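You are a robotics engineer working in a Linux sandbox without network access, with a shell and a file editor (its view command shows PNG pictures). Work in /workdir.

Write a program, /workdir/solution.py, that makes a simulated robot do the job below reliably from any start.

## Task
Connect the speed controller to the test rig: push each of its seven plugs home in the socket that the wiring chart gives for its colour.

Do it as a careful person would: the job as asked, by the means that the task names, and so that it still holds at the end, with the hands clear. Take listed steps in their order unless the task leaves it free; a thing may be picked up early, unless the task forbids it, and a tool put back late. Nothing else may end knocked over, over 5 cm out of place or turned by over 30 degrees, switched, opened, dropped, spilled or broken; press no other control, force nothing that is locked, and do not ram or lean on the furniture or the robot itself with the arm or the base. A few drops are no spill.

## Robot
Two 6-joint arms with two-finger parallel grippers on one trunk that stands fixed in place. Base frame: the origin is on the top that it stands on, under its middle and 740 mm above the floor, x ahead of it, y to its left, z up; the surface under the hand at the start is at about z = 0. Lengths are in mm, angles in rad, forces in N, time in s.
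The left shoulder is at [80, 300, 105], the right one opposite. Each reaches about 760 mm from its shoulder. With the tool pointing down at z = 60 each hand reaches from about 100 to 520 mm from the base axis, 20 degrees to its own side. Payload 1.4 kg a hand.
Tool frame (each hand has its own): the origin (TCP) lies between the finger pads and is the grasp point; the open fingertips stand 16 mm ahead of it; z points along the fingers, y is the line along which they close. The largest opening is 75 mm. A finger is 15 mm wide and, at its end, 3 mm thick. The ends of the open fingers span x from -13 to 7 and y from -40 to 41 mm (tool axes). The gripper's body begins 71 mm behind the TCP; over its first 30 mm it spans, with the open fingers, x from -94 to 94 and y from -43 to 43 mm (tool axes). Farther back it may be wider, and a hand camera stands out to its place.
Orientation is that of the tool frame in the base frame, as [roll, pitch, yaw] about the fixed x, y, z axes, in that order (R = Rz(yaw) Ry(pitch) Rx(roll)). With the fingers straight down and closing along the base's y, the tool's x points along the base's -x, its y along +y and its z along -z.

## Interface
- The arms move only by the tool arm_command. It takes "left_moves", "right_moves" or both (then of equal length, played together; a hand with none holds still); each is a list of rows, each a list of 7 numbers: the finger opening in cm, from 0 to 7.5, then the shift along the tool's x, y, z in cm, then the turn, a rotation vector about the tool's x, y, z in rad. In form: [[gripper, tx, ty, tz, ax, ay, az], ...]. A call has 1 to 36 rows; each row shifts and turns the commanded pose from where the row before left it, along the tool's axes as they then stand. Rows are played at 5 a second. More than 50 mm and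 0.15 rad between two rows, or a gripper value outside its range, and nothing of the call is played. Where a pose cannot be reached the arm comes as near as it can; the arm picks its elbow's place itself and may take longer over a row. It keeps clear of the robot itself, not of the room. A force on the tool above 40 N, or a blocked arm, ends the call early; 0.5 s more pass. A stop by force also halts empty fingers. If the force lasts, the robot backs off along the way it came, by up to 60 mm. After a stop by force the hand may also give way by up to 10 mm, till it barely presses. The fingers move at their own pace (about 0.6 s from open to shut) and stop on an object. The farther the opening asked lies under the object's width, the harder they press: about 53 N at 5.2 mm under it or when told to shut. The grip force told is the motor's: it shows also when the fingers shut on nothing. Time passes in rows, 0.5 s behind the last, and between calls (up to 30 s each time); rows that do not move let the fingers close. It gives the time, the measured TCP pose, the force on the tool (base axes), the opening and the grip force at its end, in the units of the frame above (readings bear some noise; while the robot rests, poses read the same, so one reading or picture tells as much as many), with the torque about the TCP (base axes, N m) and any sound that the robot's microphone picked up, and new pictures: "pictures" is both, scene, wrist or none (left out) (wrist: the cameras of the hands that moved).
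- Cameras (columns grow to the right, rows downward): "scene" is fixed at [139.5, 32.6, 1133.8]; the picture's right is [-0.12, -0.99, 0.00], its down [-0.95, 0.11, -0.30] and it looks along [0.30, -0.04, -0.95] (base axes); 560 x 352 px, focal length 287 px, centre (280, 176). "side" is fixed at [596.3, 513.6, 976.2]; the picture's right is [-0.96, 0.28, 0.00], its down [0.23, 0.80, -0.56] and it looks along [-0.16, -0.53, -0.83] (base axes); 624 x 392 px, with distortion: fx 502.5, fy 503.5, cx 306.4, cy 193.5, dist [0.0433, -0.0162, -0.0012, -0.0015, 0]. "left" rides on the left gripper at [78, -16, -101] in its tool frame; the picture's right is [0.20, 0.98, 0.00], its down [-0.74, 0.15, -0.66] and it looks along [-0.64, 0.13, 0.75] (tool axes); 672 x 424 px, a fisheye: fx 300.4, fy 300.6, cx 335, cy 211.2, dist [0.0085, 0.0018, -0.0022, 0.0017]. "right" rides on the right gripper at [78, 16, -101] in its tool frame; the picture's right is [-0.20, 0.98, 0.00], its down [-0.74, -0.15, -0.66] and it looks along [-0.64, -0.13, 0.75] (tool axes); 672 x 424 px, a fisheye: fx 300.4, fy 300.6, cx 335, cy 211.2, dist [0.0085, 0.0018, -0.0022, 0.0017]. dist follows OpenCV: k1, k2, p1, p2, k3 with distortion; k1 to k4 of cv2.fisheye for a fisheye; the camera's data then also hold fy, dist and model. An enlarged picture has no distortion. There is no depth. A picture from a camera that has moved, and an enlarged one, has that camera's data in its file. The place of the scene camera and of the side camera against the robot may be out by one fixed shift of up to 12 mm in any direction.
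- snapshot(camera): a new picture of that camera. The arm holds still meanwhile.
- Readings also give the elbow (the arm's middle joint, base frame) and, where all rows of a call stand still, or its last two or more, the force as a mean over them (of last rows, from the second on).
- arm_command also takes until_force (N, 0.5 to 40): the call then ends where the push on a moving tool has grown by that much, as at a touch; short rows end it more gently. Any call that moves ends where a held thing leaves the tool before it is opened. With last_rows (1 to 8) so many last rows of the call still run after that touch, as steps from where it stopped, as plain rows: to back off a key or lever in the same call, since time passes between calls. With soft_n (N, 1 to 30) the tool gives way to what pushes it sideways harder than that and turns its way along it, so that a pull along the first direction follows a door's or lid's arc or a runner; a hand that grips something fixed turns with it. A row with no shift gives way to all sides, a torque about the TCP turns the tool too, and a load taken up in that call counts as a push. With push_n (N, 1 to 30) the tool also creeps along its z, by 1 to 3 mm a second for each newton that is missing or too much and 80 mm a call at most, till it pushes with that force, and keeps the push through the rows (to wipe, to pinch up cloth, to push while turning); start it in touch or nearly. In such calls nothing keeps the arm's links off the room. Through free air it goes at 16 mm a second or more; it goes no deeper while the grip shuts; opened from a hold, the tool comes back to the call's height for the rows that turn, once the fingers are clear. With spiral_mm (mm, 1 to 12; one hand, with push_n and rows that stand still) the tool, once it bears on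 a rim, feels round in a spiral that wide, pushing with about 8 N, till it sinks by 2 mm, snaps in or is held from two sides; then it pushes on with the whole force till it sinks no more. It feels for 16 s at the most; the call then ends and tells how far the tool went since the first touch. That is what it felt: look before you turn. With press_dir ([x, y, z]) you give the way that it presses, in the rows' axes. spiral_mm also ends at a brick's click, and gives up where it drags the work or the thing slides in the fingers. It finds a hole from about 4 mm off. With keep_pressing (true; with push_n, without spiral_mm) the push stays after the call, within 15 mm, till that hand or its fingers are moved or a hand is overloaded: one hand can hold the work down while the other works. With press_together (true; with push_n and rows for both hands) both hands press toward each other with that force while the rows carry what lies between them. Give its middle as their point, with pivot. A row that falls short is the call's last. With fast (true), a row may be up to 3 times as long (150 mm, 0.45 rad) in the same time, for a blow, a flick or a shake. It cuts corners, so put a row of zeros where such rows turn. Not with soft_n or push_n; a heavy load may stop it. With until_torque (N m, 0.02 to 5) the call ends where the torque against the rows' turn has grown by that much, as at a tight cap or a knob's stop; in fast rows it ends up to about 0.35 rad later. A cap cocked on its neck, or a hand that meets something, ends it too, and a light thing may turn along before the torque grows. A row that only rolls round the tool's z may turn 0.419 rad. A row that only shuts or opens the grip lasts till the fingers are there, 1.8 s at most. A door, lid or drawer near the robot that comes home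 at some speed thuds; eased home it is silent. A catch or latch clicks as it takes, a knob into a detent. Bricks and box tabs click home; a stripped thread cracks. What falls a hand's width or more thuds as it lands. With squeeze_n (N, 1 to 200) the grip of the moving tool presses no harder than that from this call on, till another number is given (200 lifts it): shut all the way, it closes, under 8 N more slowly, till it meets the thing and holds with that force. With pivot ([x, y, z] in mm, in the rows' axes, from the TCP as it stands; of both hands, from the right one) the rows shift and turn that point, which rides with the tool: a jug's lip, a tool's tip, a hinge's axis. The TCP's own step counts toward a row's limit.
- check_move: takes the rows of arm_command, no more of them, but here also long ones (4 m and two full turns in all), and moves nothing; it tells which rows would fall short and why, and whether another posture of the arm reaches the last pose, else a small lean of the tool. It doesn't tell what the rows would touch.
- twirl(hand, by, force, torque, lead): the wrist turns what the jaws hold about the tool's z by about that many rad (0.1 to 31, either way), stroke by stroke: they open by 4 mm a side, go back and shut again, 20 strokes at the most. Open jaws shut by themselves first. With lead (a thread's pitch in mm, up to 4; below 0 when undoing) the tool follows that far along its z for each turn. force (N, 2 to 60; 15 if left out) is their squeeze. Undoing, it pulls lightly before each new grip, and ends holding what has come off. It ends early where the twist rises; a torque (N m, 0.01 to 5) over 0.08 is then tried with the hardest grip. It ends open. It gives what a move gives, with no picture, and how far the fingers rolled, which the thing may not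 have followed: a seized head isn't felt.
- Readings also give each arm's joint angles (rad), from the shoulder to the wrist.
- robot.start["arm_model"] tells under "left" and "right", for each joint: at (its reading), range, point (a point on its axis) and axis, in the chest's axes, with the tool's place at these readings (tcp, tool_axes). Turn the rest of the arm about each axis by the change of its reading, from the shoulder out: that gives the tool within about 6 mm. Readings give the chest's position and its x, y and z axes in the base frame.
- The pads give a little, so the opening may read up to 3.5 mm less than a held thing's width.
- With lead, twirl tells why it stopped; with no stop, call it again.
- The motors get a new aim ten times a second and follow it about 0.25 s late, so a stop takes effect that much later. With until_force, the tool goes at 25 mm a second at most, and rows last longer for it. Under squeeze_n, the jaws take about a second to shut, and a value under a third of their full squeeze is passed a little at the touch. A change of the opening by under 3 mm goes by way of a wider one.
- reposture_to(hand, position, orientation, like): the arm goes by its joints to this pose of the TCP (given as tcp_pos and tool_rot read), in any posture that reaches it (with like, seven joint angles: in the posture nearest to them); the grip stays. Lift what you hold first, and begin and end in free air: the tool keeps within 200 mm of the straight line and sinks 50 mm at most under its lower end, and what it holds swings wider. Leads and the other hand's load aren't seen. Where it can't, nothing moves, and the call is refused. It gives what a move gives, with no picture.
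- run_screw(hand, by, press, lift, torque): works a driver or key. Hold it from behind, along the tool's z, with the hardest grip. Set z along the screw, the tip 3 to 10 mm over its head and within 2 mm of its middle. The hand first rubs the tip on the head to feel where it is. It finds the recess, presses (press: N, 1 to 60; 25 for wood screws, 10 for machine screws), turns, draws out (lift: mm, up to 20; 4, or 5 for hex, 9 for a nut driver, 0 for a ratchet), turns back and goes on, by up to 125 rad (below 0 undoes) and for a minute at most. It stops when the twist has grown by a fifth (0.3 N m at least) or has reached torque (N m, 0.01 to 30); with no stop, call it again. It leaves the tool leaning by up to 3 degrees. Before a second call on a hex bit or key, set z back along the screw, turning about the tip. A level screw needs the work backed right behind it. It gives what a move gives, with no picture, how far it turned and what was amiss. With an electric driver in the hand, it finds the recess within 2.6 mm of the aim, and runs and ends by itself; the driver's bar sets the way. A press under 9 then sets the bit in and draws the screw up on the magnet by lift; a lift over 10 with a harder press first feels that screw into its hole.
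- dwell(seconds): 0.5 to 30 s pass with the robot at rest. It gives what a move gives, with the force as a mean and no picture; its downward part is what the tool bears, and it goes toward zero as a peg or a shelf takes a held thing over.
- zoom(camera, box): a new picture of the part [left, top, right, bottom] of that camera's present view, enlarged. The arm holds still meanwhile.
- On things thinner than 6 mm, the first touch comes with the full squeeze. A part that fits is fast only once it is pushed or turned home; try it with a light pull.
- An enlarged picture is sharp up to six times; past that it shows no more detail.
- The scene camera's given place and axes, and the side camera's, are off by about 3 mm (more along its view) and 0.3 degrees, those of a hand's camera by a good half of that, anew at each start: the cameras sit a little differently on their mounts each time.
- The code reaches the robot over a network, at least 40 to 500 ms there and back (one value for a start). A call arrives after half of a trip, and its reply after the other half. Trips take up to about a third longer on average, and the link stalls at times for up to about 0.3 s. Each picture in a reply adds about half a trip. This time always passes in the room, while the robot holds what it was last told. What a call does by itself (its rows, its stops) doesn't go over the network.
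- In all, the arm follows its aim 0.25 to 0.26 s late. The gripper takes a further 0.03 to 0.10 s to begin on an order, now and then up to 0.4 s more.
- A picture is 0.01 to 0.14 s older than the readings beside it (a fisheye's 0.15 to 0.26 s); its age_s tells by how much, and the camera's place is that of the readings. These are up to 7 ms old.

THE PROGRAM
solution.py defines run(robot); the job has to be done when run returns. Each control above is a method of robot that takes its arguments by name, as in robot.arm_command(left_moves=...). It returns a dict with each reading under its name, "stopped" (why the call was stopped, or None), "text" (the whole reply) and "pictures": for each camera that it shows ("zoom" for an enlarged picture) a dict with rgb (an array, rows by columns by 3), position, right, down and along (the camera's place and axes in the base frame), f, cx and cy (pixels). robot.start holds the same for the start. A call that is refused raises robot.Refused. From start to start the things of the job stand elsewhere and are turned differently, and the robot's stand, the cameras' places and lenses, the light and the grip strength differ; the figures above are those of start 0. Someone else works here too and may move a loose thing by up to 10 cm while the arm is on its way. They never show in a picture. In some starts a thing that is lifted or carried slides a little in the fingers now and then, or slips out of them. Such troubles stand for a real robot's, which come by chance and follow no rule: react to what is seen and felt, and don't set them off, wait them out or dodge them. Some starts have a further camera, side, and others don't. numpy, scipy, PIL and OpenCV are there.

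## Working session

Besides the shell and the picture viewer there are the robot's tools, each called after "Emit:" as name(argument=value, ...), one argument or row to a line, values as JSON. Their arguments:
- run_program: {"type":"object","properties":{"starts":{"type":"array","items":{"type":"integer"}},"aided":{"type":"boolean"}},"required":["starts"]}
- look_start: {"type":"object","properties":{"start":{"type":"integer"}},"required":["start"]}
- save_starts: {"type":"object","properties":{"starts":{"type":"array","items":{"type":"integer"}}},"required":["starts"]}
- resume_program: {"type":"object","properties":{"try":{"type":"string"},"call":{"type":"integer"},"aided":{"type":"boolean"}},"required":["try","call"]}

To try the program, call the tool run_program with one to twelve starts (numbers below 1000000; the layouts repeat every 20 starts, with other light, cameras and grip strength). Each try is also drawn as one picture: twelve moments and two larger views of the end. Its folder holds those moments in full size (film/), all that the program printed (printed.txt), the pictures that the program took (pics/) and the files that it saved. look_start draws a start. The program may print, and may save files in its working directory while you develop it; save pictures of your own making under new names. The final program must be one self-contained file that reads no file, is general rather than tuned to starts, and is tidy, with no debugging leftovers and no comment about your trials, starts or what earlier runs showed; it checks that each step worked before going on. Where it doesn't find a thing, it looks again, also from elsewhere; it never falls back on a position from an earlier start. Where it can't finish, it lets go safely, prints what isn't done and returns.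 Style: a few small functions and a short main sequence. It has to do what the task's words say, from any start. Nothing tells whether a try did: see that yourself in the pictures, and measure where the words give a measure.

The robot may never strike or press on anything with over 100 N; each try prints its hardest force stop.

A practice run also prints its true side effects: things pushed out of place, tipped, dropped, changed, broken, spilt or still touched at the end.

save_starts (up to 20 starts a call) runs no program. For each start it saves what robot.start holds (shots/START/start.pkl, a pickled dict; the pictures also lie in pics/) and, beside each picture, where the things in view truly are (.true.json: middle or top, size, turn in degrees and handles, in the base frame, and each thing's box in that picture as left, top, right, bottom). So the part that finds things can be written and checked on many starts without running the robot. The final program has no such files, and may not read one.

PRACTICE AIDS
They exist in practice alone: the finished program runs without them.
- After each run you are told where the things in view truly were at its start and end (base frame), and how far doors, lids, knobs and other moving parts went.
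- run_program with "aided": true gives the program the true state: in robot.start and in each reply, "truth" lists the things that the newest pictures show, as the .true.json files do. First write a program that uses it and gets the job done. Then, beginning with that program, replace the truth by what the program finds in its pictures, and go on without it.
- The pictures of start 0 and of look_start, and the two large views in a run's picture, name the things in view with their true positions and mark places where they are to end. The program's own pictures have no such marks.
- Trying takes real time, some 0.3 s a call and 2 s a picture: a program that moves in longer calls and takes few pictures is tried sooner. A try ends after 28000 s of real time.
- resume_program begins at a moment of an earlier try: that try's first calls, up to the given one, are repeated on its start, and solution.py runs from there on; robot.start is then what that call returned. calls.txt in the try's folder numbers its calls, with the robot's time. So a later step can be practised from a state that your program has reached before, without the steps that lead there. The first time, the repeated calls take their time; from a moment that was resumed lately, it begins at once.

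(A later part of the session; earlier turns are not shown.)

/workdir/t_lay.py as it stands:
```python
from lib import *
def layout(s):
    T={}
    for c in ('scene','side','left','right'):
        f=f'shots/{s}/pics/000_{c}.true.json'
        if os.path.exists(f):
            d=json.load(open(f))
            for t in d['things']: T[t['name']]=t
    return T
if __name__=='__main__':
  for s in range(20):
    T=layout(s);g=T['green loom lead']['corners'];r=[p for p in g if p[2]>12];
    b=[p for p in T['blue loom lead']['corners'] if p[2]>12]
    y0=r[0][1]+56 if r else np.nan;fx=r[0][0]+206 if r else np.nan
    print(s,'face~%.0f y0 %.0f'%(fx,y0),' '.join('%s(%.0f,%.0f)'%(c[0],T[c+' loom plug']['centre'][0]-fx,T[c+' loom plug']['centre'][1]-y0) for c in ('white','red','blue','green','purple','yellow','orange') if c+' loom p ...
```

```bash
cd /workdir && cat src/c_plugs.py src/c_read.py src/d_arm.py
```

```text
# ---------------------------------------------------------------- the plugs

def box_corners(middle, half):
    return np.array(middle, float) + np.array(list(itertools.product((-1, 1), repeat=3))) * half


def colour_fields(view, colour):
    """How much each pixel looks like a plug of this colour (0 to 1), and a field for its edges."""
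    hue, saturation, value = cv2.split(cv2.cvtColor(view.rgb, cv2.COLOR_RGB2HSV))
    vivid = saturation * value / (value + 20)
    if colour == "white":
        light = view.grey / view.bench_grey()
        return np.clip((light - 0.9) / 0.45, 0, 1.3) * np.clip((0.35 - vivid) / 0.15, 0, 1), light
    away = {name: 180 - np.abs(180 - np.abs(hue - own)) for name, own in HUES.items()}
    other = np.minimum.reduce([np.full_like(hue, 40)] + [away[name] for name in HUES if name != colour])
    likeness = np.clip((vivid - 0.15) / 0.35, 0, 1) * np.clip((other - away[colour]) / 8 + 0.5, 0, 1)
    return likeness, vivid * np.minimum(3 * likeness, 1)


def plug_patches(colour, up):
    """Where a plug shows its colour and where not.  Only its top tells a white one from the bench."""
    halo = [(box_corners(middle, half + 3.5), -1.0) for middle, half, _ in (BODY, NOSE)]
    tail = [(box_corners((-17, 0, 0), (3, 2.3, 2.3)), -4.0), (box_corners((-26, 0, 0), (3, 1.3, 1.3)), 1.0)]
    nose, body = ([(box_corners(middle, half - 0.5), float(colour != "white")),
                   (box_corners(middle + up * (half - 0.5), (half - 0.5) * (1 - up)), 1.0)]
                  for middle, half, _ in (NOSE, BODY))
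    from_behind, from_ahead = halo + nose + body + tail, halo + tail[::-1] + nose + body
    return lambda seen: from_behind if inv(seen)[0, 3] < -BODY_FRONT else from_ahead


def plug_outline(seen, colour, up):
    """Points, tangents and outward directions round a plug, or round the top of a white one."""
    eye, rows = inv(seen)[:3, 3], []
    for (middle, half, radius), axis in itertools.product((BODY, NOSE), range(3)):
        along, reach = np.eye(3)[axis], half[axis] - radius - 0.5
        for first, second in itertools.product((-1, 1), repeat=2):
            side = first * np.roll(along, 1) + second * np.roll(along, 2)
            edge = middle + side * (half - radius)
            faces_seen, on_top = ((eye - edge) * side > 0).sum(), colour == "white" and side @ up > 0
            if faces_seen == 1 and (colour != "white" or on_top or side[0] < 0):
                bulge = unit(np.cross(along, eye - edge))
                outward = bulge = bulge * np.sign(bulge @ side)
            elif faces_seen == 2 and on_top:
                bulge, outward = unit(side - 0.5 * up), unit(side - 2 * up)
            else:
                continue
            rows += [(edge + radius * bulge + t * along, along, outward, bulge)
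                     for t in np.linspace(-reach, reach, int(1.5 * reach) + 1)]
    points, tangents, outward, bulge = np.array(rows).transpose(1, 0, 2)
    sight, clear = points + 0.9 * bulge - eye, np.ones(len(points), bool)
    for middle, half, _ in (BODY, NOSE, RELIEF):
        near, far = np.sort([(middle - half - eye) / sight, (middle + half - eye) / sight], axis=0)
        clear &= (near.max(1) > far.min(1)) | (near.max(1) > 1) & (colour == "white")
    return points[clear], tangents[clear], outward[clear]


def fit_plug(view, colour, fields, guesses, constrain, spread, hidden):
    """Fit a plug near the best of the guesses, all with the same side up: its pose and a score.

    Poses are in the camera's frame; constrain(pose) puts a rough match where the plug can be.
    """
    up = np.eye(3)[np.argmax(np.abs((view.camera @ guesses[0])[2, :3]))]
    patches, likeness = plug_patches(colour, up), fields[0] * (1 - hidden)
    guess = constrain(match(view, likeness, guesses, patches, 12)[1])
    spine = np.outer([1, -1], np.arange(14, 23))[..., None] * (1, 0, 0) + 3 * up
    nose, tail = view.sample(view.rgb.max(axis=2) + 255 * hidden, view.pixels(apply(guess, spine)), 255).min(1)
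    reversed_guesses = [other for other in guesses if other[:3, 0] @ guess[:3, 0] < -0.8]
    if nose < 0.6 * tail and reversed_guesses:  # the black sleeve belongs at the tail
        guess = constrain(match(view, likeness, reversed_guesses, patches, 12)[1])
    found, share, _ = fit_edges(view, fields[1], guess, lambda at: plug_outline(at, colour, up),
                                hidden, spread, (3, 2.5, 2, 1.5, 1, 0.7, 0.7), 0.06)
    return found, share * match(view, likeness, [found], patches, 0)[0]


def plug_on_bench(view, colour, least):
    """Where a picture shows this plug lying, in the bench frame, or None if no fit has the least score."""
    fields, seen = colour_fields(view, colour), inv(view.camera)
    above = view.flatten(fields[0] * (1 - view.hand), seen @ pose((-200, 0, 12)), 400, 1120, 0.5)
    blobs = cv2.blur(above, (9, 9)) - cv2.blur(cv2.morphologyEx(above, cv2.MORPH_OPEN, np.ones((25, 25))), (9, 9))
    best = (least, None)
    for _ in range(4):
        _, strength, _, peak = cv2.minMaxLoc(blobs)
        cv2.circle(blobs, peak, 12, 0, -1)
        for roll, height in ((0, BODY[1][2]), (np.pi / 2, BODY[1][1])):
            if strength < 0.25 or best[0] > 0.7:
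                break
            spot = (2 * peak[0] - 400, 2 * peak[1] - 560, height)
            guesses = [seen @ level(spot, yaw) @ pose(turn=(roll, 0, 0)) for yaw in range(0, 360, 12)]
            upright = np.abs((view.camera @ guesses[0])[2, :3])
            found, score = fit_plug(view, colour, fields, guesses, lambda at: view.at_height(at, height),
                                    np.r_[4 - 3 * upright, 0.02 + 0.15 * upright], view.hand)
            if score > best[0] and view.shows(apply(found, box_corners((6, 0, 0), (19, 10, 8)))).all():
                best = (score, view.camera @ found)
    view.score = round(best[0], 2)  # dev
    if best[1] is not None: view.plugs.append((colour, seen @ best[1], False))  # dev
    return best[1]


def rear_outline(seen, front):
    """A plug's edges that fingers don't hide, up to x = front, and the rim of its black sleeve."""
    points, tangents, outward = plug_outline(seen, None, None)
    free = (np.abs(tangents[:, 1]) > 0.5) | (points[:, 0] < 0) & (tangents[:, 2] > 0.5) & (points[:, 2] < 1)
    free &= points[:, 0] < front
    rim = np.array([(0, np.sin(a), np.cos(a)) for a in np.linspace(-1.3, 1.3, 14)])
    return (np.vstack([points[free], SLEEVE_RADIUS * rim - (BODY_FRONT, 0, 0)]),
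            np.vstack([tangents[free], np.cross(rim, (1, 0, 0))]), np.vstack([outward[free], rim]))


def plug_from_behind(view, guess, constrain, spread, front):
    """Fit a plug of any colour by its rear face and sleeve: its pose in the camera's frame, or None."""
    circle = np.array([(0, np.sin(a), np.cos(a)) for a in np.arange(8) * np.pi / 4])
    patches = [(box_corners((-BODY_FRONT, 0, 0), (0, 9.5, 7)), 1.0),
               ((SLEEVE_RADIUS - 0.3) * circle - (BODY_FRONT, 0, 0), -1.0),
               (box_corners((-27, 0, -1), (6, 4, 3.5)), 0.0)]
    light = np.log(view.rgb + 25)
    contrast, rough = match(view, light.max(axis=2), [guess], lambda _: patches, 8, 4)
    found, share, _ = fit_edges(view, cv2.GaussianBlur(light, (0, 0), 0.14 * view.f / guess[2, 3]),
                                constrain(rough), lambda seen: rear_outline(seen, front),
                                0 * view.hand, spread, (2.5, 2, 1.5, 1, 0.8, 0.8), 0.03)
    view.score = '%.2f/%.2f' % (contrast, share); view.plugs.append(('', found, True))  # dev
    return found if contrast > 0.2 and share > 0.5 else None


def plug_in_hand(view, mount, guess):
    """A held plug's pose in the tool frame, near a guess, or None."""
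    found = plug_from_behind(view, inv(mount) @ guess,
                             lambda at: inv(mount) @ pose((0, -(mount @ at)[1, 3], 0)) @ mount @ at,
                             (2, 0.7, 2, 0.02, 0.1, 0.01), NOSE_TIP + 1)
    return None if found is None else mount @ found


def plug_in_socket(view, seat):
    """The pose of a plug that is in this socket, home or not, or None."""
    for out in (0, 8):
        found = plug_from_behind(view, inv(view.camera) @ pose((-out, 0, 0)) @ seat,
                                 lambda at: view.at_height(at, SOCKET_Z), (4, 1, 0.3, 0.01, 0.01, 0.02), 0)
        if found is not None and abs((view.camera @ found)[1, 3] - seat[1, 3]) < 3:
            return view.camera @ found
    return None


# ---------------------------------------------------------------- the wiring chart

def reading_plane(middle, down):
    """A frame on a surface that is read from the robot's side: x to the right, y down the page."""
    return np.vstack([np.c_[(0, -1, 0), down, np.cross((0, -1, 0), down), middle], (0, 0, 0, 1)])


def label_word(view, y):
    """The word on the label over a socket, cut out as a picture of its ink, or None."""
    plane = inv(view.camera) @ reading_plane((np.mean(LABEL_X), y, RIG_TOP), (-1, 0, 0))
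    flat = view.flatten(view.grey, plane, 2 * LABEL_HALF - 3, np.ptp(LABEL_X) - 6, 4)
    ink = np.clip(1 - flat / (np.percentile(flat, 90) + 1), 0, 1)
    marks = ink > 0.6 * ink.max()
    rows, columns = np.flatnonzero(marks.sum(1) > 8), np.flatnonzero(marks.sum(0) > 3)
    if not (len(rows) and len(columns)):
        return None
    return ink[rows[0]:rows[-1] + 1, columns[0]:columns[-1] + 1]


def chart_rows(view):
    """For each coloured swatch on the wall behind the rig, the line of ink to its right."""
    above = functools.partial(view.flatten, plane=inv(view.camera) @ reading_plane(CHART_GUESS, (0, 0, -1)),
                              width=900, height=640, scale=0.8)
    patches = []
    for colour in HUES:
        solid = cv2.erode((above(colour_fields(view, colour)[0]) > 0.6).astype(np.uint8), np.ones((7, 7)))
        _, _, stats, middles = cv2.connectedComponentsWithStats(solid)
        patches += [(colour, *middle) for stat, middle in zip(stats[1:], middles[1:]) if 70 < stat[4] < 1400]
    columns = [{colour: (x, y) for colour, x, y in patches if abs(x - edge) < 10} for _, edge, _ in patches]
    swatches = max(columns, key=len, default={})
    if len(swatches) < len(HUES):
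        return {}
    pitch = np.median(np.diff(sorted(y for _, y in swatches.values())))
    grey = above(view.grey)
    ink = 1 - grey / (cv2.morphologyEx(grey, cv2.MORPH_CLOSE, np.ones((11, 11))) + 1)
    return {colour: cv2.getRectSubPix(ink, (int(12 * pitch), int(1.2 * pitch)), (x + 7 * pitch, y))
            for colour, (x, y) in swatches.items()}


def word_score(line, word):
    """How well the word, at any likely size, matches somewhere along the line."""
    scores = []
    for height in np.geomspace(0.3, 0.62, 25) * len(line):
        small = cv2.resize(word, None, fx=height / len(word), fy=height / len(word), interpolation=cv2.INTER_AREA)
        small = cv2.GaussianBlur(np.pad(small, ((2, 2), (4, 4))), (0, 0), 1.0)
        scores.append(cv2.matchTemplate(cv2.GaussianBlur(line, (0, 0), 0.7), small, cv2.TM_CCOEFF_NORMED).max())
    return max(scores)


def match_words(lines, words):
    """Each colour's socket number, or None unless every line clearly names its own label.

    White has no swatch that stands out from the paper; it gets the label that is left.
    """
    if not lines or any(word is None for word in words):
        return None
    scores = np.array([[word_score(line, word) for word in words] for line in lines.values()])
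    best, ranked = scores.argmax(1), np.sort(scores)
    note('chart', list(lines), best, (100 * ranked[:, -2:].T).round().tolist())  # dev
    left = set(range(len(words))) - set(best)
    if len(left) > 1 or ranked[:, -1].min() < 0.7 or (ranked[:, -1] - ranked[:, -2]).min() < 0.05:
        return None
    return {**dict(zip(lines, map(int, best))), "white": left.pop()}


# ---------------------------------------------------------------- an arm and its camera

def camera_pose(picture):
    axes = np.transpose([picture["right"], picture["down"], picture["along"]])
    return pose(picture["position"], Rotation.from_matrix(axes).as_rotvec())


class Arm:
    """One arm, steered in the bench frame.

    Its readings are off by some degrees, so each sight of the rig feeds a Kalman filter that
    holds the joint offsets, the bench's place and a rest error that fades as the arm moves on.
    """

    SPREAD = np.r_[[0.02] * 3, [0.06] * 3, 60, 60, 2, 0.003, 0.003, 0.05, [0.7] * 3, [0.004] * 3]

    def __init__(self, robot, side):
        self.robot, self.side, self.sign = robot, side, 1 if side == "left" else -1
        model, chest = robot.start["arm_model"][side], np.array(robot.start["chest position"])
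        self.turning = np.ptp(model["range"], axis=1) > 0
        self.zero, self.limits, points, axes = (np.array(model[key], float)[self.turning]
                                                for key in ("at", "range", "point", "axis"))
        self.axes = list(zip(points + chest, unit(axes)))
        self.tip = pose(model["tcp"] + chest, Rotation.from_matrix(model["tool_axes"]).inv().as_rotvec())
        self.read(robot.start)
        self.command, self.opening, self.heard = self.joints, 75.0, ""
        self.lens = robot.start["pictures"][side]
        self.mount = inv(self.forward(self.joints)[0]) @ camera_pose(self.lens)
        self.bench, self.errors, self.doubt = np.eye(4), np.zeros(18), np.diag(self.SPREAD ** 2)

    def forward(self, joints):
        """The tool's pose in the base frame at these joint angles, and the Jacobian."""
        chain, lines = np.eye(4), []
        for (point, axis), angle in zip(self.axes, joints - self.zero):
            lines.append((apply(chain, point), chain[:3, :3] @ axis))
            link = pose(point, axis * angle)
            link[:3, 3] -= link[:3, :3] @ point
            chain = chain @ link
        chain, (points, axes) = chain @ self.tip, np.transpose(lines, (1, 0, 2))
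        return chain, np.c_[np.cross(axes, chain[:3, 3] - points), axes].T

    def inverse(self, goal, joints, offsets=0.0, margin=0.04):
        """The joint angles nearest to a base-frame pose, and by how far they miss it."""
        weights, best, stride = np.array([1, 1, 1, 200, 200, 200.0]), (joints, np.inf), 0.3
        for _ in range(40):
            tool, jacobian = self.forward(joints + offsets)
            error = weights * np.r_[goal[:3, 3] - tool[:3, 3], twist(goal @ inv(tool))[3:]]
            miss, slope = np.linalg.norm(error), weights[:, None] * jacobian
            best, stride = ((joints, miss), stride) if miss < best[1] else (best, stride / 2)
            if miss < 0.01 or stride < 1e-3:
                break
            step = np.linalg.solve(slope.T @ slope + (1 + 5 * miss) * np.eye(6), slope.T @ error)
            step *= min(1.0, stride / np.abs(step).max())
            joints = np.clip(joints + step, self.limits[:, 0] + margin, self.limits[:, 1] - margin)
        return best

    def tool(self, errors=None):
        """Where the tool truly is, in the bench frame."""
        errors = self.errors if errors is None else errors
        return (inv(self.bench @ pose(errors[6:9], errors[9:12]))
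                @ self.forward(self.joints + errors[:6])[0] @ pose(errors[12:15], errors[15:]))

    def solve(self, goal, near):
        """The joint readings that truly put the tool at a bench-frame pose, and the miss."""
        errors = self.errors
        goal = self.bench @ pose(errors[6:9], errors[9:12]) @ goal @ inv(pose(errors[12:15], errors[15:]))
        return self.inverse(goal, near, errors[:6])

    def reaches(self, goal, margin=0.1):
        """Whether the arm gets to this pose with so many rad left at every joint."""
        joints, miss = self.solve(goal, self.zero * (1, 1, 1, 0.5, 1, 1))
        return miss < 1 and np.abs(self.limits - joints[:, None]).min() > margin

    def learn(self, bench_seen, information):
        """Take in where the camera sees the bench."""
        def misfit(errors):
            return twist(inv(bench_seen) @ inv(self.tool(errors) @ self.mount))

        errors, prior = self.errors, inv(self.doubt)
        for _ in range(3):
            now = misfit(errors)
            slope = np.transpose([(misfit(errors + 1e-4 * e) - now) / 1e-4 for e in np.eye(18)])
            self.doubt = inv(prior + slope.T @ information @ slope)
            errors = errors - self.doubt @ (slope.T @ information @ now + prior @ (errors - self.errors))
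        self.errors = errors

    def read(self, reply):
        tool = pose(reply[f"{self.side}_tcp_pos"],
                    Rotation.from_euler("xyz", reply[f"{self.side}_tool_rot"]).as_rotvec())
        self.joints = self.inverse(tool, np.array(reply[f"{self.side}_joint angles"])[self.turning], margin=-1)[0]
        self.gap, self.force = reply[f"{self.side}_finger_gap"], np.array(reply[f"{self.side}_ft_force"])

    def play(self, targets, **options):
        """Command these joint angles, in one row each if that is allowed; return what stopped the arm."""
        before, stopped, path = self.joints, None, []
        for start, end in zip((self.command, *targets), targets):
            change = twist(inv(self.forward(start)[0]) @ self.forward(end)[0])
            steps = int(max(np.linalg.norm(change[:3]) / 40, np.linalg.norm(change[3:]) / 0.13)) + 1
            path += list(np.linspace(start, end, steps + 1)[1:])
        while len(path) and not stopped:
            poses = [self.forward(joints)[0] for joints in (self.command, *path[:36])]
            rows = [[self.opening / 10, *map(float, twist(inv(a) @ b) / [10, 10, 10, 1, 1, 1])]
                    for a, b in zip(poses, poses[1:])]
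            reply = self.robot.arm_command(**{f"{self.side}_moves": rows}, **options)
            self.read(reply)
            stopped = reply["stopped"]
            self.heard += " ".join(line for line in reply["text"].splitlines() if line.startswith("heard"))
            self.command, path = self.joints if stopped else path[:36][-1], path[36:]
        kept = np.r_[np.ones(12), np.full(6, np.exp(-np.abs(self.joints - before).max() / 0.4))]
        self.errors = kept * self.errors
        self.doubt = np.outer(kept, kept) * self.doubt + np.diag((1 - kept ** 2) * self.SPREAD ** 2)
        return stopped

    def go(self, *goals, speed=30.0, **options):
        """Move through free air on straight lines, by speed mm a row, allowing for friction."""
        path, start = [self.joints], self.tool()
        for goal in goals:
            change = twist(inv(start) @ goal)
            steps = int(max(np.linalg.norm(change[:3]) / speed, np.linalg.norm(change[3:]) / 0.11)) + 1
            for share in np.arange(1, steps + 1) / steps:
                path.append(self.solve(start @ pose(share * change[:3], share * change[3:]), path[-1])[0])
            start = goal
        ahead = path[-1] - path[max(0, len(path) - 3)]
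        lead = np.where(np.abs(ahead) > 6e-4, 0.5 * JOINT_SLACK * np.sign(ahead), self.command - self.joints)
        stopped = self.play([joints + lead for joints in path[1:] + path[-1:]], **options)
        self.command = self.joints + np.clip(self.command - self.joints, -1.3 * JOINT_SLACK, 1.3 * JOINT_SLACK)
        return stopped

    def settle(self, goal, tolerance, point=(0, 0, 0), tries=4):
        """Correct the pose until a point that rides with the tool is where the goal puts it."""
        for _ in range(tries):
            if (np.linalg.norm(apply(self.tool(), point) - apply(goal, point)) < tolerance
                    and np.linalg.norm(twist(inv(goal) @ self.tool())[3:]) < 0.02):
                return
            self.go(goal)

    def press(self, goal, point, *forces):
        """Bear along the bench's x with each force in turn, at a point that rides with the tool.

        The joints are soft, so each is commanded beyond the goal by as much as its load bends it.
        """
        joints = self.solve(goal, self.joints)[0]
        tool, jacobian = self.forward(joints + self.errors[:6])
        way, lever = tool[:3, :3] @ goal[0, :3], tool[:3, :3] @ point
        bend = jacobian.T @ np.r_[way, np.cross(lever, way)] / 1000 / JOINT_STIFFNESS
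        path = [self.command]
        for force in forces:
            change = joints + force * bend - path[-1]
            steps = int(np.abs(change).max() / 0.07) + 1
            path += list(path[-1] + np.outer(np.arange(1, steps + 1) / steps, change))
        return self.play(path[1:])

    def set_fingers(self, opening):
        self.opening = opening
        self.play([self.command] * 2)

    def look(self, points):
        """An enlarged picture that covers these points of the bench frame."""
        rays = unit(apply(inv(self.tool() @ self.mount), points))
        at = self.lens["f"] * np.minimum(np.arccos(rays[:, 2:]), 0.85) * unit(rays[:, :2])
        at = np.clip(at + (self.lens["cx"], self.lens["cy"]), 12, np.subtract(self.lens["rgb"].shape[1::-1], 12))
        box = [int(edge) for edge in (*(at.min(0) - 10), *(at.max(0) + 10))]
        picture = self.robot.zoom(camera=self.side, box=box)["pictures"]["zoom"]
        return View(picture, self.tool() @ self.mount, self.mount, self.gap)

    def sight_rig(self, view, taken, slack=12.0, hidden=None):
        """Correct the arm's and the view's pose by the rig in it; tell whether it was found."""
        seen, share, information = fit_rig(view, inv(view.camera), taken, slack, hidden)
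        note('    rig [%d] %.2f'%(view.n,share), tw(inv(self.tool())@inv(seen)@inv(self.mount)))  # dev
        if share > 0.7:
            self.learn(seen, information)
            view.camera = self.tool() @ self.mount
        return share > 0.7

    def find_camera(self):
        """Where the camera sits on the hand, told by where it sees the open fingertips."""
        tips = np.array([(7, sign * (self.gap / 2 + 1), 16) for sign in (1, -1)])
        view = self.look(apply(self.tool(), np.vstack([tips + (0, 12, 10), tips - (0, 12, 10)])))
        dark = -np.log(view.rgb.max(axis=2) + 20)
        halo = FINGER_END + 2 * np.sign(FINGER_END - (-3, 0, -1)) * (1, 1, 0) + (0, 0, 2) * (FINGER_END[:, 2:] == 0)
        across = []
        for tip, flip in zip(tips, ((1, 1, 1), (1, -1, 1))):
            patches = [(halo * flip, -1.0), (FINGER_END * flip, 1.0)]
            found = match(view, dark, [inv(self.mount) @ pose(tip)], lambda _: patches, 7, 6)[1]
            ray = self.mount[:3, :3] @ unit(found[:3, 3])
            across.append(np.eye(3) - np.outer(ray, ray))
            view.tips = getattr(view, 'tips', []) + [(found, FINGER_END*flip, 0)]  # dev
        return np.linalg.solve(sum(across), sum(a @ tip for a, tip in zip(across, tips)))
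```

```bash
cd /workdir && cat src/e_plan.py src/f_steps.py src/z_dev.py build.sh
```

```text
# ---------------------------------------------------------------- what is known, and planning

class Job:
    """The arms, the wiring, where the loose plugs were last seen and which are home."""

    def __init__(self, robot):
        self.arms = [Arm(robot, "left"), Arm(robot, "right")]
        self.busy = list(self.arms)
        self.wiring, self.lying, self.home = {}, {}, set()
        self.setbacks = dict.fromkeys(COLOURS, 0)

    def seat(self, colour, depth=0.0):
        """The plug's pose when it is home, or when it lacks -depth of that."""
        return pose((depth - BODY_FRONT, SOCKET_Y[self.wiring[colour]], SOCKET_Z))

    def taken(self):
        return [self.wiring[colour] for colour in self.home]

    def inserters(self, colour):
        """The arms that reach this plug's socket with ease, the nearer one first."""
        seat = self.seat(colour)
        arms = [arm for arm in self.arms if arm.reaches(seat @ GRIP, 0.35)]
        return sorted(arms, key=lambda arm: -arm.sign * seat[1, 3])


def raised(matrix, height):
    """The pose lifted straight up to at least this height."""
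    return pose((0, 0, max(0.0, height - matrix[2, 3]))) @ matrix


def hand_clearance(job, colour, tool, opening):
    """How far the hand stays from the rig, what stands behind it and the other plugs."""
    shares = np.linspace(0, 0.5, 5)[:, None, None, None]
    points = apply(tool, np.vstack([(part[:, None] * shares + part * (1 - shares)).reshape(-1, 3)
                                    for part in hand_parts(opening)]))
    boxes = [(pose((125, 0, 0)), (125, RIG_HALF, RIG_TOP)), (pose((125 + RIG_DEPTH, 0, 0)), (125, RIG_HALF, 170))]
    boxes += [(job.seat(other), (32, 11, 8)) for other in job.home - {colour}]
    boxes += [(at @ pose((2, 0, 0)), (23, 11, 8)) for other, at in job.lying.items() if other != colour]
    return min(np.linalg.norm(np.maximum(np.abs(apply(inv(at), points)) - half, 0), axis=1).min()
               for at, half in boxes)


def plan_grip(job, arm, colour, plug):
    """The tool's pose and opening for taking a plug from behind, leaning aside if need be, or None."""
    upright = level(plug[:3, 3], heading(plug))
    for lean, opening in itertools.product((0, 10, -10, 20, -20), (36, 29)):
        lift = opening / 2 * np.sin(np.radians(abs(lean)))
        tool = upright @ pose((0, 0, lift), (np.radians(lean), 0, 0)) @ GRIP
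        if (hand_clearance(job, colour, tool, opening) > 3 and arm.reaches(tool)
                and arm.reaches(pose((0, 0, HOVER)) @ tool, 0.05)):
            return tool, opening
    return None


def lead_course(job, colour):
    """Points on the bench near which this plug's lead will lie once the plug is home."""
    socket, bend = job.seat(colour)[1, 3], apply(job.lying[colour], (-70, 0, 0))[1]
    back = np.arange(30.0, 170.0, 5)
    return np.c_[-back, np.interp(back, (40, 170), (socket, bend))]


def in_the_way(job, colour):
    """The loose plugs that this one's lead would cover."""
    course = lead_course(job, colour)
    return [other for other, at in job.lying.items() if other != colour
            and np.linalg.norm(course - apply(at, (-5, 0, 0))[:2], axis=1).min() < LEAD_ROOM]


def free_spot(job, view, colour, wish, arms, avoid=()):
    """A bare place near the wished pose where all these arms can take the plug."""
    def cell(points):
        return (np.asarray(points)[..., :2] - (-300, -450)) / 2

    above = functools.partial(view.flatten, plane=inv(view.camera) @ pose((-150, 0, 3)),
                              width=300, height=900, scale=0.5)
    light = np.log(above(cv2.GaussianBlur(view.rgb, (0, 0), 1) * (1 - view.hand[..., None])) + 25)
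    edges = (cv2.morphologyEx(light, cv2.MORPH_GRADIENT, np.ones((3, 3))).max(2) > 0.15).astype(np.uint8)
    edges[cv2.dilate(above(colour_fields(view, colour)[0]), np.ones((7, 7))) > 0.4] = 0
    paint(edges, cell(apply(job.lying[colour], box_corners((0, 0, 0), (34, 22, 0)))), 0)
    edges[light.max(2) < np.log(26)] = 1
    for point in avoid:
        cv2.circle(edges, tuple(map(int, cell(point))), int(LEAD_ROOM - 22) // 2, 1, -1)
    room = 2 * cv2.distanceTransform(1 - edges, cv2.DIST_L2, 5)
    spots = np.mgrid[-175:-70:5, -350:351:5, 8:9].reshape(3, -1).T
    spine = spots[:, None] + np.outer((-18, -5, 8, 18), wish[:3, 0])
    cost = (np.linalg.norm(spots - wish[:3, 3], axis=1)
            - 12 * np.minimum(view.sample(room, cell(spine)).min(1), 27))
    view.room = room  # dev
    for spot in spots[np.argsort(cost)[:400:2]]:
        plug = level(spot, heading(wish))
        if all(plan_grip(job, arm, colour, plug) for arm in arms):
            note('    spot', spot, 'wish', wish[:2, 3], 'room', view.sample(room, cell(spot + np.outer((-18, -5, 8, 18), wish[:3, 0]))[None]))  # dev
            return plug
    raise Setback("there is no free place to lay it")


# ---------------------------------------------------------------- looking round

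def park(job, keep=None):
    """Draw back every arm that is out, except the one to keep."""
    for arm in job.busy:
        if arm is not keep:
            arm.opening = 75.0
            arm.go(raised(arm.tool(), TRAVEL_Z), hand_pose((-190, 340 * arm.sign, 185), 0, 15))
    job.busy = [keep] if keep else []


def find_rig(arm):
    """Calibrate the hand camera and fix the bench frame.  Till then, poses are in the base frame."""
    places = []
    for x, y, z, tilt in ((250, 310, 130, 0), (220, 340, 170, 10), (260, 320, 260, 65)):
        arm.go(hand_pose((x, y * arm.sign, z), 0, tilt))
        places.append(arm.find_camera())
    note('    mount shift', np.array(places) - arm.mount[:3, 3])  # dev
    arm.mount = pose(np.median(places, axis=0) - arm.mount[:3, 3]) @ arm.mount
    for x, y, z, tilt in ((280, 90, 230, 42), (230, 60, 260, 42), (300, 150, 260, 35), (200, 20, 220, 30)):
        arm.go(hand_pose((x, y * arm.sign, z), -8 * arm.sign, tilt))
        view = arm.look(box_corners((x + 210, 0, 35), (0, 420, 45)))
        seen, share, information = search_rig(view, view.camera[2, :3])
        note(arm.side, 'rig share %.2f' % share)  # dev
        if share > 0.9:
            bench = view.camera @ seen
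            arm.bench = level((*bench[:2, 3], 0), heading(bench))
            arm.learn(seen, information)
            return
    raise Setback("the rig was not found")


def read_wiring(job):
    """Read the labels and the chart, from other places if the words are not clear."""
    for (y, tilt), arm in itertools.product(((110, 68), (40, 72), (190, 64)), job.arms[::-1]):
        park(job, keep=arm)
        arm.go(hand_pose((-110, (y - 20) * arm.sign, 220), -8 * arm.sign, 30))
        words = []
        for group in np.split(SOCKET_Y, (2, 5)):
            view = arm.look(box_corners((18, group.mean(), 45), (25, 120, 35)))
            arm.sight_rig(view, (), 25)
            words += [label_word(view, socket) for socket in group]
        arm.go(hand_pose((-130, y * arm.sign, 420), -0.1 * y * arm.sign, tilt))
        job.wiring = match_words(chart_rows(arm.look(box_corners(CHART_GUESS, (0, 330, 200)))), words)
        arm.go(hand_pose((-170, 130 * arm.sign, 230), 0, 25))
        if job.wiring:
            return
    raise Setback("the wiring chart could not be read")


def look_over(job, arm, y, x=-190):
    """Look down on the bench round y and note where the loose plugs lie."""
    park(job, keep=arm)
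    arm.opening = 75.0
    arm.go(raised(arm.tool(), TRAVEL_Z), hand_pose((x, arm.sign * max(arm.sign * y, 60), 190), 0, 15))
    view = arm.look(box_corners((x + 85, y, 0), (125, 210, 0)))
    arm.sight_rig(view, job.taken(), 25)
    for colour in set(COLOURS) - job.home:
        found = plug_on_bench(view, colour, 0.5)
        if found is not None:
            job.lying[colour] = found
            note('    see', colour, view.score, tw(found)[[0, 1, 2, 3, 5]])  # dev
    return view


def search(job):
    """Look for the plugs whose place is not known, from one place after another."""
    for x, y, arm in itertools.product((-190, -130, -280), (170, 300, 40), job.arms):
        if len(job.lying) + len(job.home) < len(COLOURS):
            look_over(job, arm, arm.sign * y, x)


def check_sockets(job):
    """Look at every plug that is taken to be home, and strike off those that are not."""
    for colour in sorted(job.home, key=job.wiring.get):
        seat, arm = job.seat(colour), job.inserters(colour)[0]
        park(job, keep=arm)
        arm.go(raised(arm.tool(), TRAVEL_Z), pose((-50, 0, 85)) @ seat @ GRIP)
        view = arm.look(box_corners(seat[:3, 3], (30, 75, 35)))
        arm.sight_rig(view, job.taken())
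        plug = plug_in_socket(view, seat)
        note('  check', colour, view.score, None if plug is None else tw(inv(seat) @ plug)[:3])  # dev


# ---------------------------------------------------------------- handling a plug

def measure_grip(arm, grip):
    """Where the held plug sits in the hand, if it is held well."""
    view = arm.look(apply(arm.tool() @ grip, box_corners((0, 0, 0), (22, 22, 18))))
    found = plug_in_hand(view, arm.mount, grip)
    note('    in hand [%d]' % view.n, view.score, None if found is None else tw(GRIP @ found)[[0, 1, 2, 4]], 'gap', arm.gap)  # dev
    if found is None or (np.abs(twist(GRIP @ found)) > (7, 3, 6, 0.2, 0.25, 0.2)).any():
        raise Setback("it does not sit well in the fingers")
    return found


def pick(job, arm, colour):
    """Take the plug off the bench; return its pose in the tool frame."""
    for _ in range(3):
        plug = job.lying.pop(colour)
        tool, arm.opening = plan_grip(job, arm, colour, plug) or (None, arm.opening)
        if tool is None:
            raise Setback("the hand cannot get at it")
        above = pose((0, 0, HOVER)) @ tool
        arm.go(*[raised(above, TRAVEL_Z)] * int(arm.tool()[2, 3] > TRAVEL_Z), above)
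        view = arm.look(np.vstack([apply(plug, box_corners((0, 0, 0), (50, 50, 0))),
                                   box_corners((0, apply(plug, (40, 0, 0))[1], SOCKET_Z), (0, 60, 20))]))
        arm.sight_rig(view, job.taken())
        found = plug_on_bench(view, colour, 0.3)
        if found is None:
            raise Setback("it is no longer where it was")
        job.lying[colour] = found
        note('    plug [%d]' % view.n, view.score, tw(inv(plug) @ found), 'opening', arm.opening, 'lean', tw(inv(plug) @ tool @ inv(GRIP))[3].round())  # dev
        if (np.abs(twist(inv(plug) @ found)) < (12, 12, 12, 9, 9, 0.3)).all():
            break
    tool, arm.opening = plan_grip(job, arm, colour, found) or (None, arm.opening)
    if tool is None:
        raise Setback("the hand cannot get at it")
    arm.go(pose((0, 0, 25)) @ tool, tool, speed=15)
    arm.settle(tool, 1.5, tries=3)
    arm.set_fingers(0)
    note('    closed', arm.gap, tw(inv(tool) @ arm.tool()))  # dev
    del job.lying[colour]
    if not GAP_HELD[0] < arm.gap < GAP_HELD[1]:
        raise Setback("the fingers did not close on the plug alone")
    return inv(GRIP)


def carry(arm, grip, goal):
    """Lift the plug over the others, clear of the rig, and bring it to the goal."""
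    start = raised(arm.tool() @ grip, CARRY_Z)
    clear = pose((min(0.0, -60 - start[0, 3]), 0, 0)) @ start
    stopped = arm.go(*(at @ inv(grip) for at in (start, clear, raised(goal, CARRY_Z), goal)),
                     speed=12, until_force=SNAG_FORCE)
    note('    carried', arm.force, 'gap', arm.gap)  # dev
    if stopped or arm.gap < GAP_HELD[0]:
        raise Setback("it caught or slipped on the way")


def let_go(arm, opening=32.0):
    """Open the fingers and draw them up and away."""
    arm.set_fingers(opening)
    arm.go(pose((0, 0, HOVER)) @ arm.tool() @ pose((0, 0, -10)), speed=15)


def lay_down(arm, grip, spot):
    carry(arm, grip, pose((0, 0, 6)) @ spot)
    arm.go(spot @ inv(grip), speed=3)
    let_go(arm)


def line_up(job, arm, colour, grip):
    """Bring the nose to the socket's mouth, measuring plug and socket on the way."""
    for depth, slack in ((-40, 8), (-16, 0)):
        goal = job.seat(colour, depth) @ inv(grip)
        arm.settle(goal, 2, tries=2)
        grip = measure_grip(arm, grip)
        view = arm.look(box_corners(job.seat(colour, BODY_FRONT)[:3, 3], (0, 120, 40)))
        held = np.zeros_like(view.hand)
        paint(held, view.pixels(apply(inv(arm.mount) @ grip, box_corners((3, 0, 0), (25, 12, 10)))), 1.0)
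        if not arm.sight_rig(view, job.taken(), slack, held):
            raise Setback("the socket is not to be seen")
    nose = apply(grip, (NOSE_TIP, 0, 0))
    for _ in range(5):
        arm.go(job.seat(colour, -14) @ inv(grip))
        miss = apply(inv(job.seat(colour)) @ arm.tool(), nose)
        note('    tip', miss - (25, 0, 0))  # dev
        if np.linalg.norm(miss[1:]) < 0.6:
            break
    return grip


def push_home(job, arm, colour, grip):
    """Push the lined-up plug in till it snaps and try it with a light pull; tell whether it holds."""
    def press(depth, *forces):
        arm.press(job.seat(colour, depth) @ inv(grip), apply(grip, (20, 0, 0)), *forces)
        reached = (inv(job.seat(colour)) @ arm.tool() @ grip)[0, 3]
        note('    press', round(depth, 1), forces, 'tip', apply(inv(job.seat(colour)) @ arm.tool() @ grip, (25, 0, 0)) - (25, 0, 0), arm.force, arm.heard)  # dev
        return reached

    arm.heard = ""
    press(-10, 1, 2, 2)
    if press(-6, 3, 4, 5, 6, 6) > -7.5:
        for force in PUSH_FORCES:
            rest = press(0, force, force, 0)
            if "snap" in arm.heard:
                break
        press(rest, -PULL_FORCE, -PULL_FORCE)
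        if press(rest, 0, 0) > rest - 2.5 and "snap" in arm.heard and "pop" not in arm.heard:
            return True
    press(-18, -PULL_FORCE, 0, 0)
    return False


def insert(job, arm, colour, grip):
    carry(arm, grip, job.seat(colour, -40))
    for _ in range(3):
        grip = line_up(job, arm, colour, grip)
        if push_home(job, arm, colour, grip):
            job.home.add(colour)
            let_go(arm)
            return
    raise Setback("it does not go home")


# ---------------------------------------------------------------- the job

def arm_for(job, colour):
    """An arm that can take the plug, if possible one that also reaches its socket."""
    plug = job.lying[colour]
    near = sorted(job.arms, key=lambda arm: -arm.sign * plug[1, 3])
    able = job.inserters(colour)
    for arm in sorted(near, key=lambda arm: arm not in able):
        if plan_grip(job, arm, colour, plug):
            return arm
    return near[0]


def next_colour(job):
    """The plug that covers the fewest others and needs no change of hands; those near the rig first."""
    def trouble(colour):
        sideways = abs(job.seat(colour)[1, 3] - job.lying[colour][1, 3])
        return sideways > 250, job.setbacks[colour] // 2, len(in_the_way(job, colour)), abs(job.lying[colour][1, 3])
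    return min(job.lying, key=trouble)


def work_on(job, colour, moved):
    """Do the next thing for this plug: clear its way, pass it to the other hand, or seat it."""
    blockers = [other for other in in_the_way(job, colour) if other not in moved]
    subject = blockers[0] if blockers else colour
    arm, plug = arm_for(job, subject), job.lying[subject]
    able = job.inserters(colour)
    note('==', colour, 'subject', subject, arm.side, 'blockers', blockers)  # dev
    job.subject, job.arm = subject, arm
    if blockers:
        moved.add(subject)
        view = look_over(job, arm, plug[1, 3])
        spot = free_spot(job, view, subject, plug, [arm], lead_course(job, colour))
    elif arm not in able:
        wish = level((-120, job.seat(colour)[1, 3] - 90 * able[0].sign, 8), 15 * able[0].sign)
        view = look_over(job, arm, (plug[1, 3] + 2 * wish[1, 3]) / 3)
        spot = free_spot(job, view, colour, wish, [arm, able[0]])
    else:
        look_over(job, arm, plug[1, 3])
        return insert(job, arm, colour, pick(job, arm, colour))
    lay_down(arm, pick(job, arm, subject), spot)
    look_over(job, arm, spot[1, 3])


def recover(arm):
    """After a setback, put down whatever is held and lift the hand."""
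    if arm.opening == 0 and arm.gap > 10 and arm.tool()[2, 3] > 26:
        here = arm.tool() @ inv(GRIP)
        back = level((min(here[0, 3], -90), here[1, 3], here[2, 3]), heading(here))
        arm.go(back @ GRIP, pose((0, 0, 10 - here[2, 3])) @ back @ GRIP, speed=10, until_force=SNAG_FORCE)
    let_go(arm)


def run(robot):
    job, moved = Job(robot), set()
    job.busy = []
    job.arms[1].go(hand_pose((280, -330, 190), 0, 10))
    for arm in job.arms:
        park(job, keep=arm)
        find_rig(arm)
    read_wiring(job)
    for _ in range(18):
        search(job)
        if not job.lying:
            break
        try:
            work_on(job, next_colour(job), moved)
        except Setback as setback:
            print(f"{job.subject}: {setback}")
            note('!!', job.subject, setback)  # dev
            job.setbacks[job.subject] += 1
            recover(job.arm)
    check_sockets(job)
    park(job)
    print("not done:", set(COLOURS) - job.home)


# ======== development only
import pickle, time, traceback
np.set_printoptions(precision=1, suppress=True, linewidth=200)
cv2.setNumThreads(1)
def tw(T): t=twist(T);t[3:]=np.degrees(t[3:]);return t
LOG=[];NOTES=[]
def note(*a): NOTES.append(' '.join(map(str,a)))
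class Spy:
    def __init__(s,robot): s.r=robot;s.start=robot.start;s.Refused=robot.Refused;s.n=0;s.t=0
    def __getattr__(s,name):
        def f(**k):
            o=getattr(s.r,name)(**k);s.n+=1;s.t=o.get('time_s',s.t)
            if name=='arm_command':
                extra=[l for l in o['text'].split('\n') if l and 'joints allow' not in l and 'stops so far' not in l and not l.startswith('stopped') and not l.startswith(('left_','right_','time_s','chest'))]
                if extra or o['stopped']: note('  *[%d] %.0fs'%(s.n,s.t),o['stopped'] or '',' | '.join(extra)[:300])
            return o
        return f
_look=Arm.look
def look(s,points):
    v=_look(s,points);v.n=s.robot.n+1
    LOG.append(dict(n=v.n,t=s.robot.t,side=s.side,camera=v.camera.copy(),mount=s.mount.copy(),gap=s.gap,f=v.f,centre=v.centre,fn=[f.name for f in traceback.extract_stack()[-4:-1]],joints=s.joints.copy(),view=v))
    if len(LOG)>6: flush(LOG[-7])
    return v
def flush(l):
    if 'view' in l: v=l.pop('view');l['after']=v.camera;l['notes']={k:getattr(v,k) for k in ('tips','plugs','room') if hasattr(v,k)}
Arm.look=look
_run=run
def run(robot):
    t=time.process_time();spy=Spy(robot)
    try: _run(spy)
    except Exception: print(traceback.format_exc()[-900:])
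    for l in LOG: flush(l)
    pickle.dump(LOG,open('log.pkl','wb'));open('notes.txt','w').write('\n'.join(NOTES)+'\n')
    print('cpu %.0f s, robot %.0f s, calls %d, pictures %d'%(time.process_time()-t,spy.t,spy.n,len(LOG)))
#!/bin/sh
# build.sh dev|final
cd /workdir
if [ "$1" = final ]; then cat src/[a-y]_*.py | grep -v '# dev$' > solution.py; else cat src/[a-y]_*.py src/z_dev.py > solution.py; fi
python -m pyflakes solution.py 2>/dev/null || python -m py_compile solution.py
```

```bash
cd /workdir && cat dv.py lib.py && cat runs/012_start27/notes.txt && cat runs/012_start28/notes.txt && cat runs/012_start27/calls.txt | cut -c1-160
```

```text
from lib import *
def load(run):
    L=pickle.load(open(f'runs/{run}/log.pkl','rb'))
    for l,f in zip(L,sorted(glob.glob(f'runs/{run}/pics/*_zoom.png'),key=lambda f:int(f.split('/')[-1].split('_')[0]))): l['file']=f
    return L
def view(run,l):
    rgb=cv2.imread(l['file'])[...,::-1]
    return View(dict(rgb=rgb,f=l['f'],cx=l['centre'][0]+.5,cy=l['centre'][1]+.5),l['after'],l['mount'],l['gap'])
def draw(run,l):
    v=view(run,l);im=cv2.imread(l['file'])[...,::-1].copy();N=l['notes']
    X=apply(inv(l['after']),rig_model(())[1][0]);dots(im,v.pixels(X[X[:,2]>20]),(0,255,0),1)
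    for c,p,held in N.get('plugs',()):
        up=np.eye(3)[np.argmax(abs((l['after']@p)[2,:3]))]
        dots(im,v.pixels(apply(p,rear_outline(p,26)[0] if held else plug_outline(p,c,up)[0])),(0,255,255),1.3)
    for f,e,s in N.get('tips',()): cv2.polylines(im,[cv2.convexHull(v.pixels(apply(f,e)).astype('i'))],True,(255,0,0))
    cv2.putText(im,'%d %s %s'%(l['n'],l['side'][0],l['fn'][-1]),(5,25),0,.9,(255,255,0),2)
    return bgr(im)
if __name__=='__main__':
    run=sys.argv[1];L=load(run);a=sys.argv[4:]
    sel=[l for l in L if not a or any((int(x.split('-')[0])<=l['n']<=int(x.split('-')[-1])) if x[0].isdigit() else x in l['fn'][-1] for x in a)]
    mont.mont([draw(run,l) for l in sel],'v/a.png',int(sys.argv[2]),int(sys.argv[3]))
import glob,pickle,mont,time,json,sys,os
for _f in sorted(glob.glob('/workdir/src/[a-y]_*.py')): exec(compile(open(_f).read(),_f,'exec'))
np.set_printoptions(precision=2,suppress=True,linewidth=190)
def rdpose(o,h): return pose(o[h+'_tcp_pos'],Rotation.from_euler('xyz',o[h+'_tool_rot']).as_rotvec())
def campose(c):
    T=np.eye(4);T[:3,:3]=Rotation.from_matrix(np.array([c['right'],c['down'],c['along']]).T).as_matrix();T[:3,3]=c['position'];return T

def tw(T): t=twist(T);t[3:]=np.degrees(t[3:]);return t
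def dots(im,uv,col=(255,0,0),r=1):
    for p in uv:
        if abs(p).max()<3000: cv2.circle(im,(int(p[0]*8),int(p[1]*8)),int(8*r),col,-1,cv2.LINE_AA,3)
def bgr(im): return np.ascontiguousarray(np.clip(im,0,255).astype('u1')[...,::-1])
cv2.setNumThreads(1)
def note(*a): pass
    mount shift [[ 0.  -0.9  1.3]
 [ 0.6 -0.7  1.3]
 [-0.4 -0.4  2.7]]
left rig share 1.00
    mount shift [[-1.3  0.8  0.9]
 [-1.4  0.8  0.9]
 [-1.5  0.8  0.9]]
  *[17] 26s stopped in row 4 (right hand): the arm was blocked; the commanded pose is now the measured one the right forearm leant on something, up to 24 N
right rig share 0.17
  *[19] 28s stopped in row 2 (right hand): the arm was blocked (forearm on something outside); the commanded pose is now the measured one the right forearm leant on something, up to 37 N | hardest press of base, trunk or arm so far: 34 N
right rig share 0.15
  *[21] 29s stopped in row 2 (right hand): the arm was blocked; the commanded pose is now the measured one the right forearm leant on something, up to 13 N | hardest press of base, trunk or arm so far: 34 N
right rig share 0.18
  *[23] 31s stopped in row 2 (right hand): the arm was blocked (forearm on something outside); the commanded pose is now the measured one the right forearm leant on something, up to 46 N | hardest press of base, trunk or arm so far: 44 N
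right rig share 0.00
    mount shift [[ 0.3 -2.9  1.5]
 [ 0.4 -2.8  2. ]
 [ 0.4 -2.8  2.1]]
left rig share 1.00
    mount shift [[-1.5 -0.7  1.8]
 [-1.5 -0.6  2. ]
 [-1.6 -0.8  2.2]]
  *[17] 30s stopped in row 4 (right hand): the arm was blocked (forearm on something outside); the commanded pose is now the measured one the right forearm leant on something, up to 33 N
right rig share 0.15
  *[19] 32s stopped in row 2 (right hand): the arm was blocked (forearm on something outside); the commanded pose is now the measured one the right forearm leant on something, up to 43 N | hardest press of base, trunk or arm so far: 41 N
right rig share 0.00
  *[21] 33s stopped in row 2 (right hand): the arm was blocked; the commanded pose is now the measured one the right forearm leant on something, up to 11 N | hardest press of base, trunk or arm so far: 41 N
right rig share 0.25
  *[23] 36s stopped in row 2 (right hand): the arm was blocked (forearm on something outside); the commanded pose is now the measured one the right forearm leant on something, up to 20 N | hardest press of base, trunk or arm so far: 41 N
right rig share 0.16
1 1.9 s arm_command
2 4.0 s arm_command
3 4.1 s zoom
4 5.6 s arm_command
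5 5.8 s zoom
6 8.6 s arm_command
7 8.8 s zoom
8 11.5 s arm_command
9 11.6 s zoom
10 18.4 s arm_command
11 19.9 s arm_command
12 20.1 s zoom
13 21.5 s arm_command
14 21.6 s zoom
15 24.5 s arm_command
16 24.6 s zoom
17 26.2 s arm_command
18 26.3 s zoom
19 27.7 s arm_command
20 27.8 s zoom
21 29.2 s arm_command
22 29.4 s zoom
23 31.3 s arm_command
24 31.4 s zoom
```

```bash
cd /workdir && ls runs/012_start27 runs/012_start27/film && grep -c "leant" runs/*/notes.txt | grep -v ":0" ; python t_lay.py 2>/dev/null | head -60
```

```text
runs/012_start27:
calls.txt
film
film.png
log.pkl
notes.txt
pics
printed.txt
solution.py

runs/012_start27/film:
00_0s.png
01_6s.png
02_6s.png
03_12s.png
04_12s.png
05_19s.png
06_19s.png
07_25s.png
08_25s.png
09_31s.png
10_31s.png
11_32s.png
runs/012_start22/notes.txt:2
runs/012_start27/notes.txt:4
runs/012_start28/notes.txt:4
0 face~490 y0 20 w(-73,247) r(-112,97) b(-148,43) g(-152,-66) p(-55,-89) y(-117,-232) o(-102,-274) tray [335.0, 480.0, 13.0]
1 face~490 y0 20 w(-75,301) r(-78,83) b(-133,69) g(-135,-43) p(-42,-122) y(-111,-223) o(-125,-292) tray [335.0, 480.0, 13.0]
2 face~490 y0 70 w(-67,241) r(-81,114) b(-135,70) g(-119,-29) p(-49,-146) y(-61,-250) o(-64,-295) tray [335.0, 530.0, 13.0]
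3 face~490 y0 20 w(-69,302) r(-85,95) b(-144,28) g(-121,-34) p(-88,-111) y(-83,-238) o(-86,-319) tray [335.0, 480.0, 13.0]
4 face~490 y0 20 w(-71,260) r(-57,94) b(-126,86) g(-118,-16) p(-91,-139) y(-70,-235) o(-103,-277) tray [335.0, 480.0, 13.0]
5 face~390 y0 20 w(-58,306) r(-97,131) b(-143,65) g(-133,-9) p(-93,-143) y(-65,-247) o(-94,-285) tray [235.0, 480.0, 13.0]
6 face~490 y0 -30 w(-92,293) r(-37,105) b(-139,53) g(-144,-17) p(-47,-82) y(-80,-231) o(-99,-285) tray [335.0, 430.0, 13.0]
7 face~490 y0 70 w(-63,258) r(-99,112) b(-161,49) g(-128,-12) p(-37,-112) y(-46,-220) o(-121,-269) tray [335.0, 530.0, 13.0]
8 face~490 y0 70 w(-74,268) r(-100,149) b(-123,46) g(-149,-47) p(-74,-71) y(-48,-210) o(-100,-296) tray [335.0, 530.0, 13.0]
9 face~440 y0 20 w(-73,299) r(-34,115) b(-162,67) g(-111,-31) p(-78,-114) y(-59,-199) o(-119,-308) tray [285.0, 480.0, 13.0]
10 face~490 y0 20 w(-100,301) r(-99,137) b(-121,56) g(-131,-11) p(-57,-125) y(-85,-234) o(-91,-294) tray [335.0, 480.0, 13.0]
11 face~490 y0 20 w(-44,247) r(-40,96) b(-145,25) g(-120,-45) p(-111,-133) y(-116,-243) o(-53,-317) tray [335.0, 480.0, 13.0]
12 face~490 y0 20 w(-74,234) r(-110,117) b(-163,28) g(-155,-65) p(-99,-117) y(-55,-222) o(-130,-283) tray [335.0, 480.0, 13.0]
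13 face~490 y0 20 w(-85,259) r(-100,132) b(-102,51) g(-105,-22) p(-94,-125) y(-66,-243) o(-107,-299) tray [335.0, 480.0, 13.0]
14 face~490 y0 20 w(-97,304) r(-79,126) b(-113,32) g(-114,-60) p(-70,-117) y(-115,-248) o(-71,-294) tray [335.0, 480.0, 13.0]
15 face~490 y0 20 w(-71,253) r(-108,143) b(-116,55) g(-151,-35) p(-50,-112) y(-74,-246) o(-101,-285) tray [335.0, 480.0, 13.0]
16 face~490 y0 20 w(-88,299) r(-91,129) b(-134,31) g(-137,-47) p(-60,-143) y(-105,-238) o(-111,-291) tray [335.0, 480.0, 13.0]
17 face~490 y0 20 w(-43,285) r(-36,128) b(-106,59) g(-158,-39) p(-46,-97) y(-67,-219) o(-103,-304) tray [335.0, 480.0, 13.0]
18 face~490 y0 20 w(-90,309) r(-35,114) b(-107,28) g(-116,-46) p(-57,-114) y(-43,-212) o(-105,-294) tray [335.0, 480.0, 13.0]
19 face~490 y0 -30 w(-106,286) r(-77,132) b(-117,83) g(-130,-28) p(-37,-74) y(-56,-252) o(-104,-326) tray [335.0, 430.0, 13.0]
```

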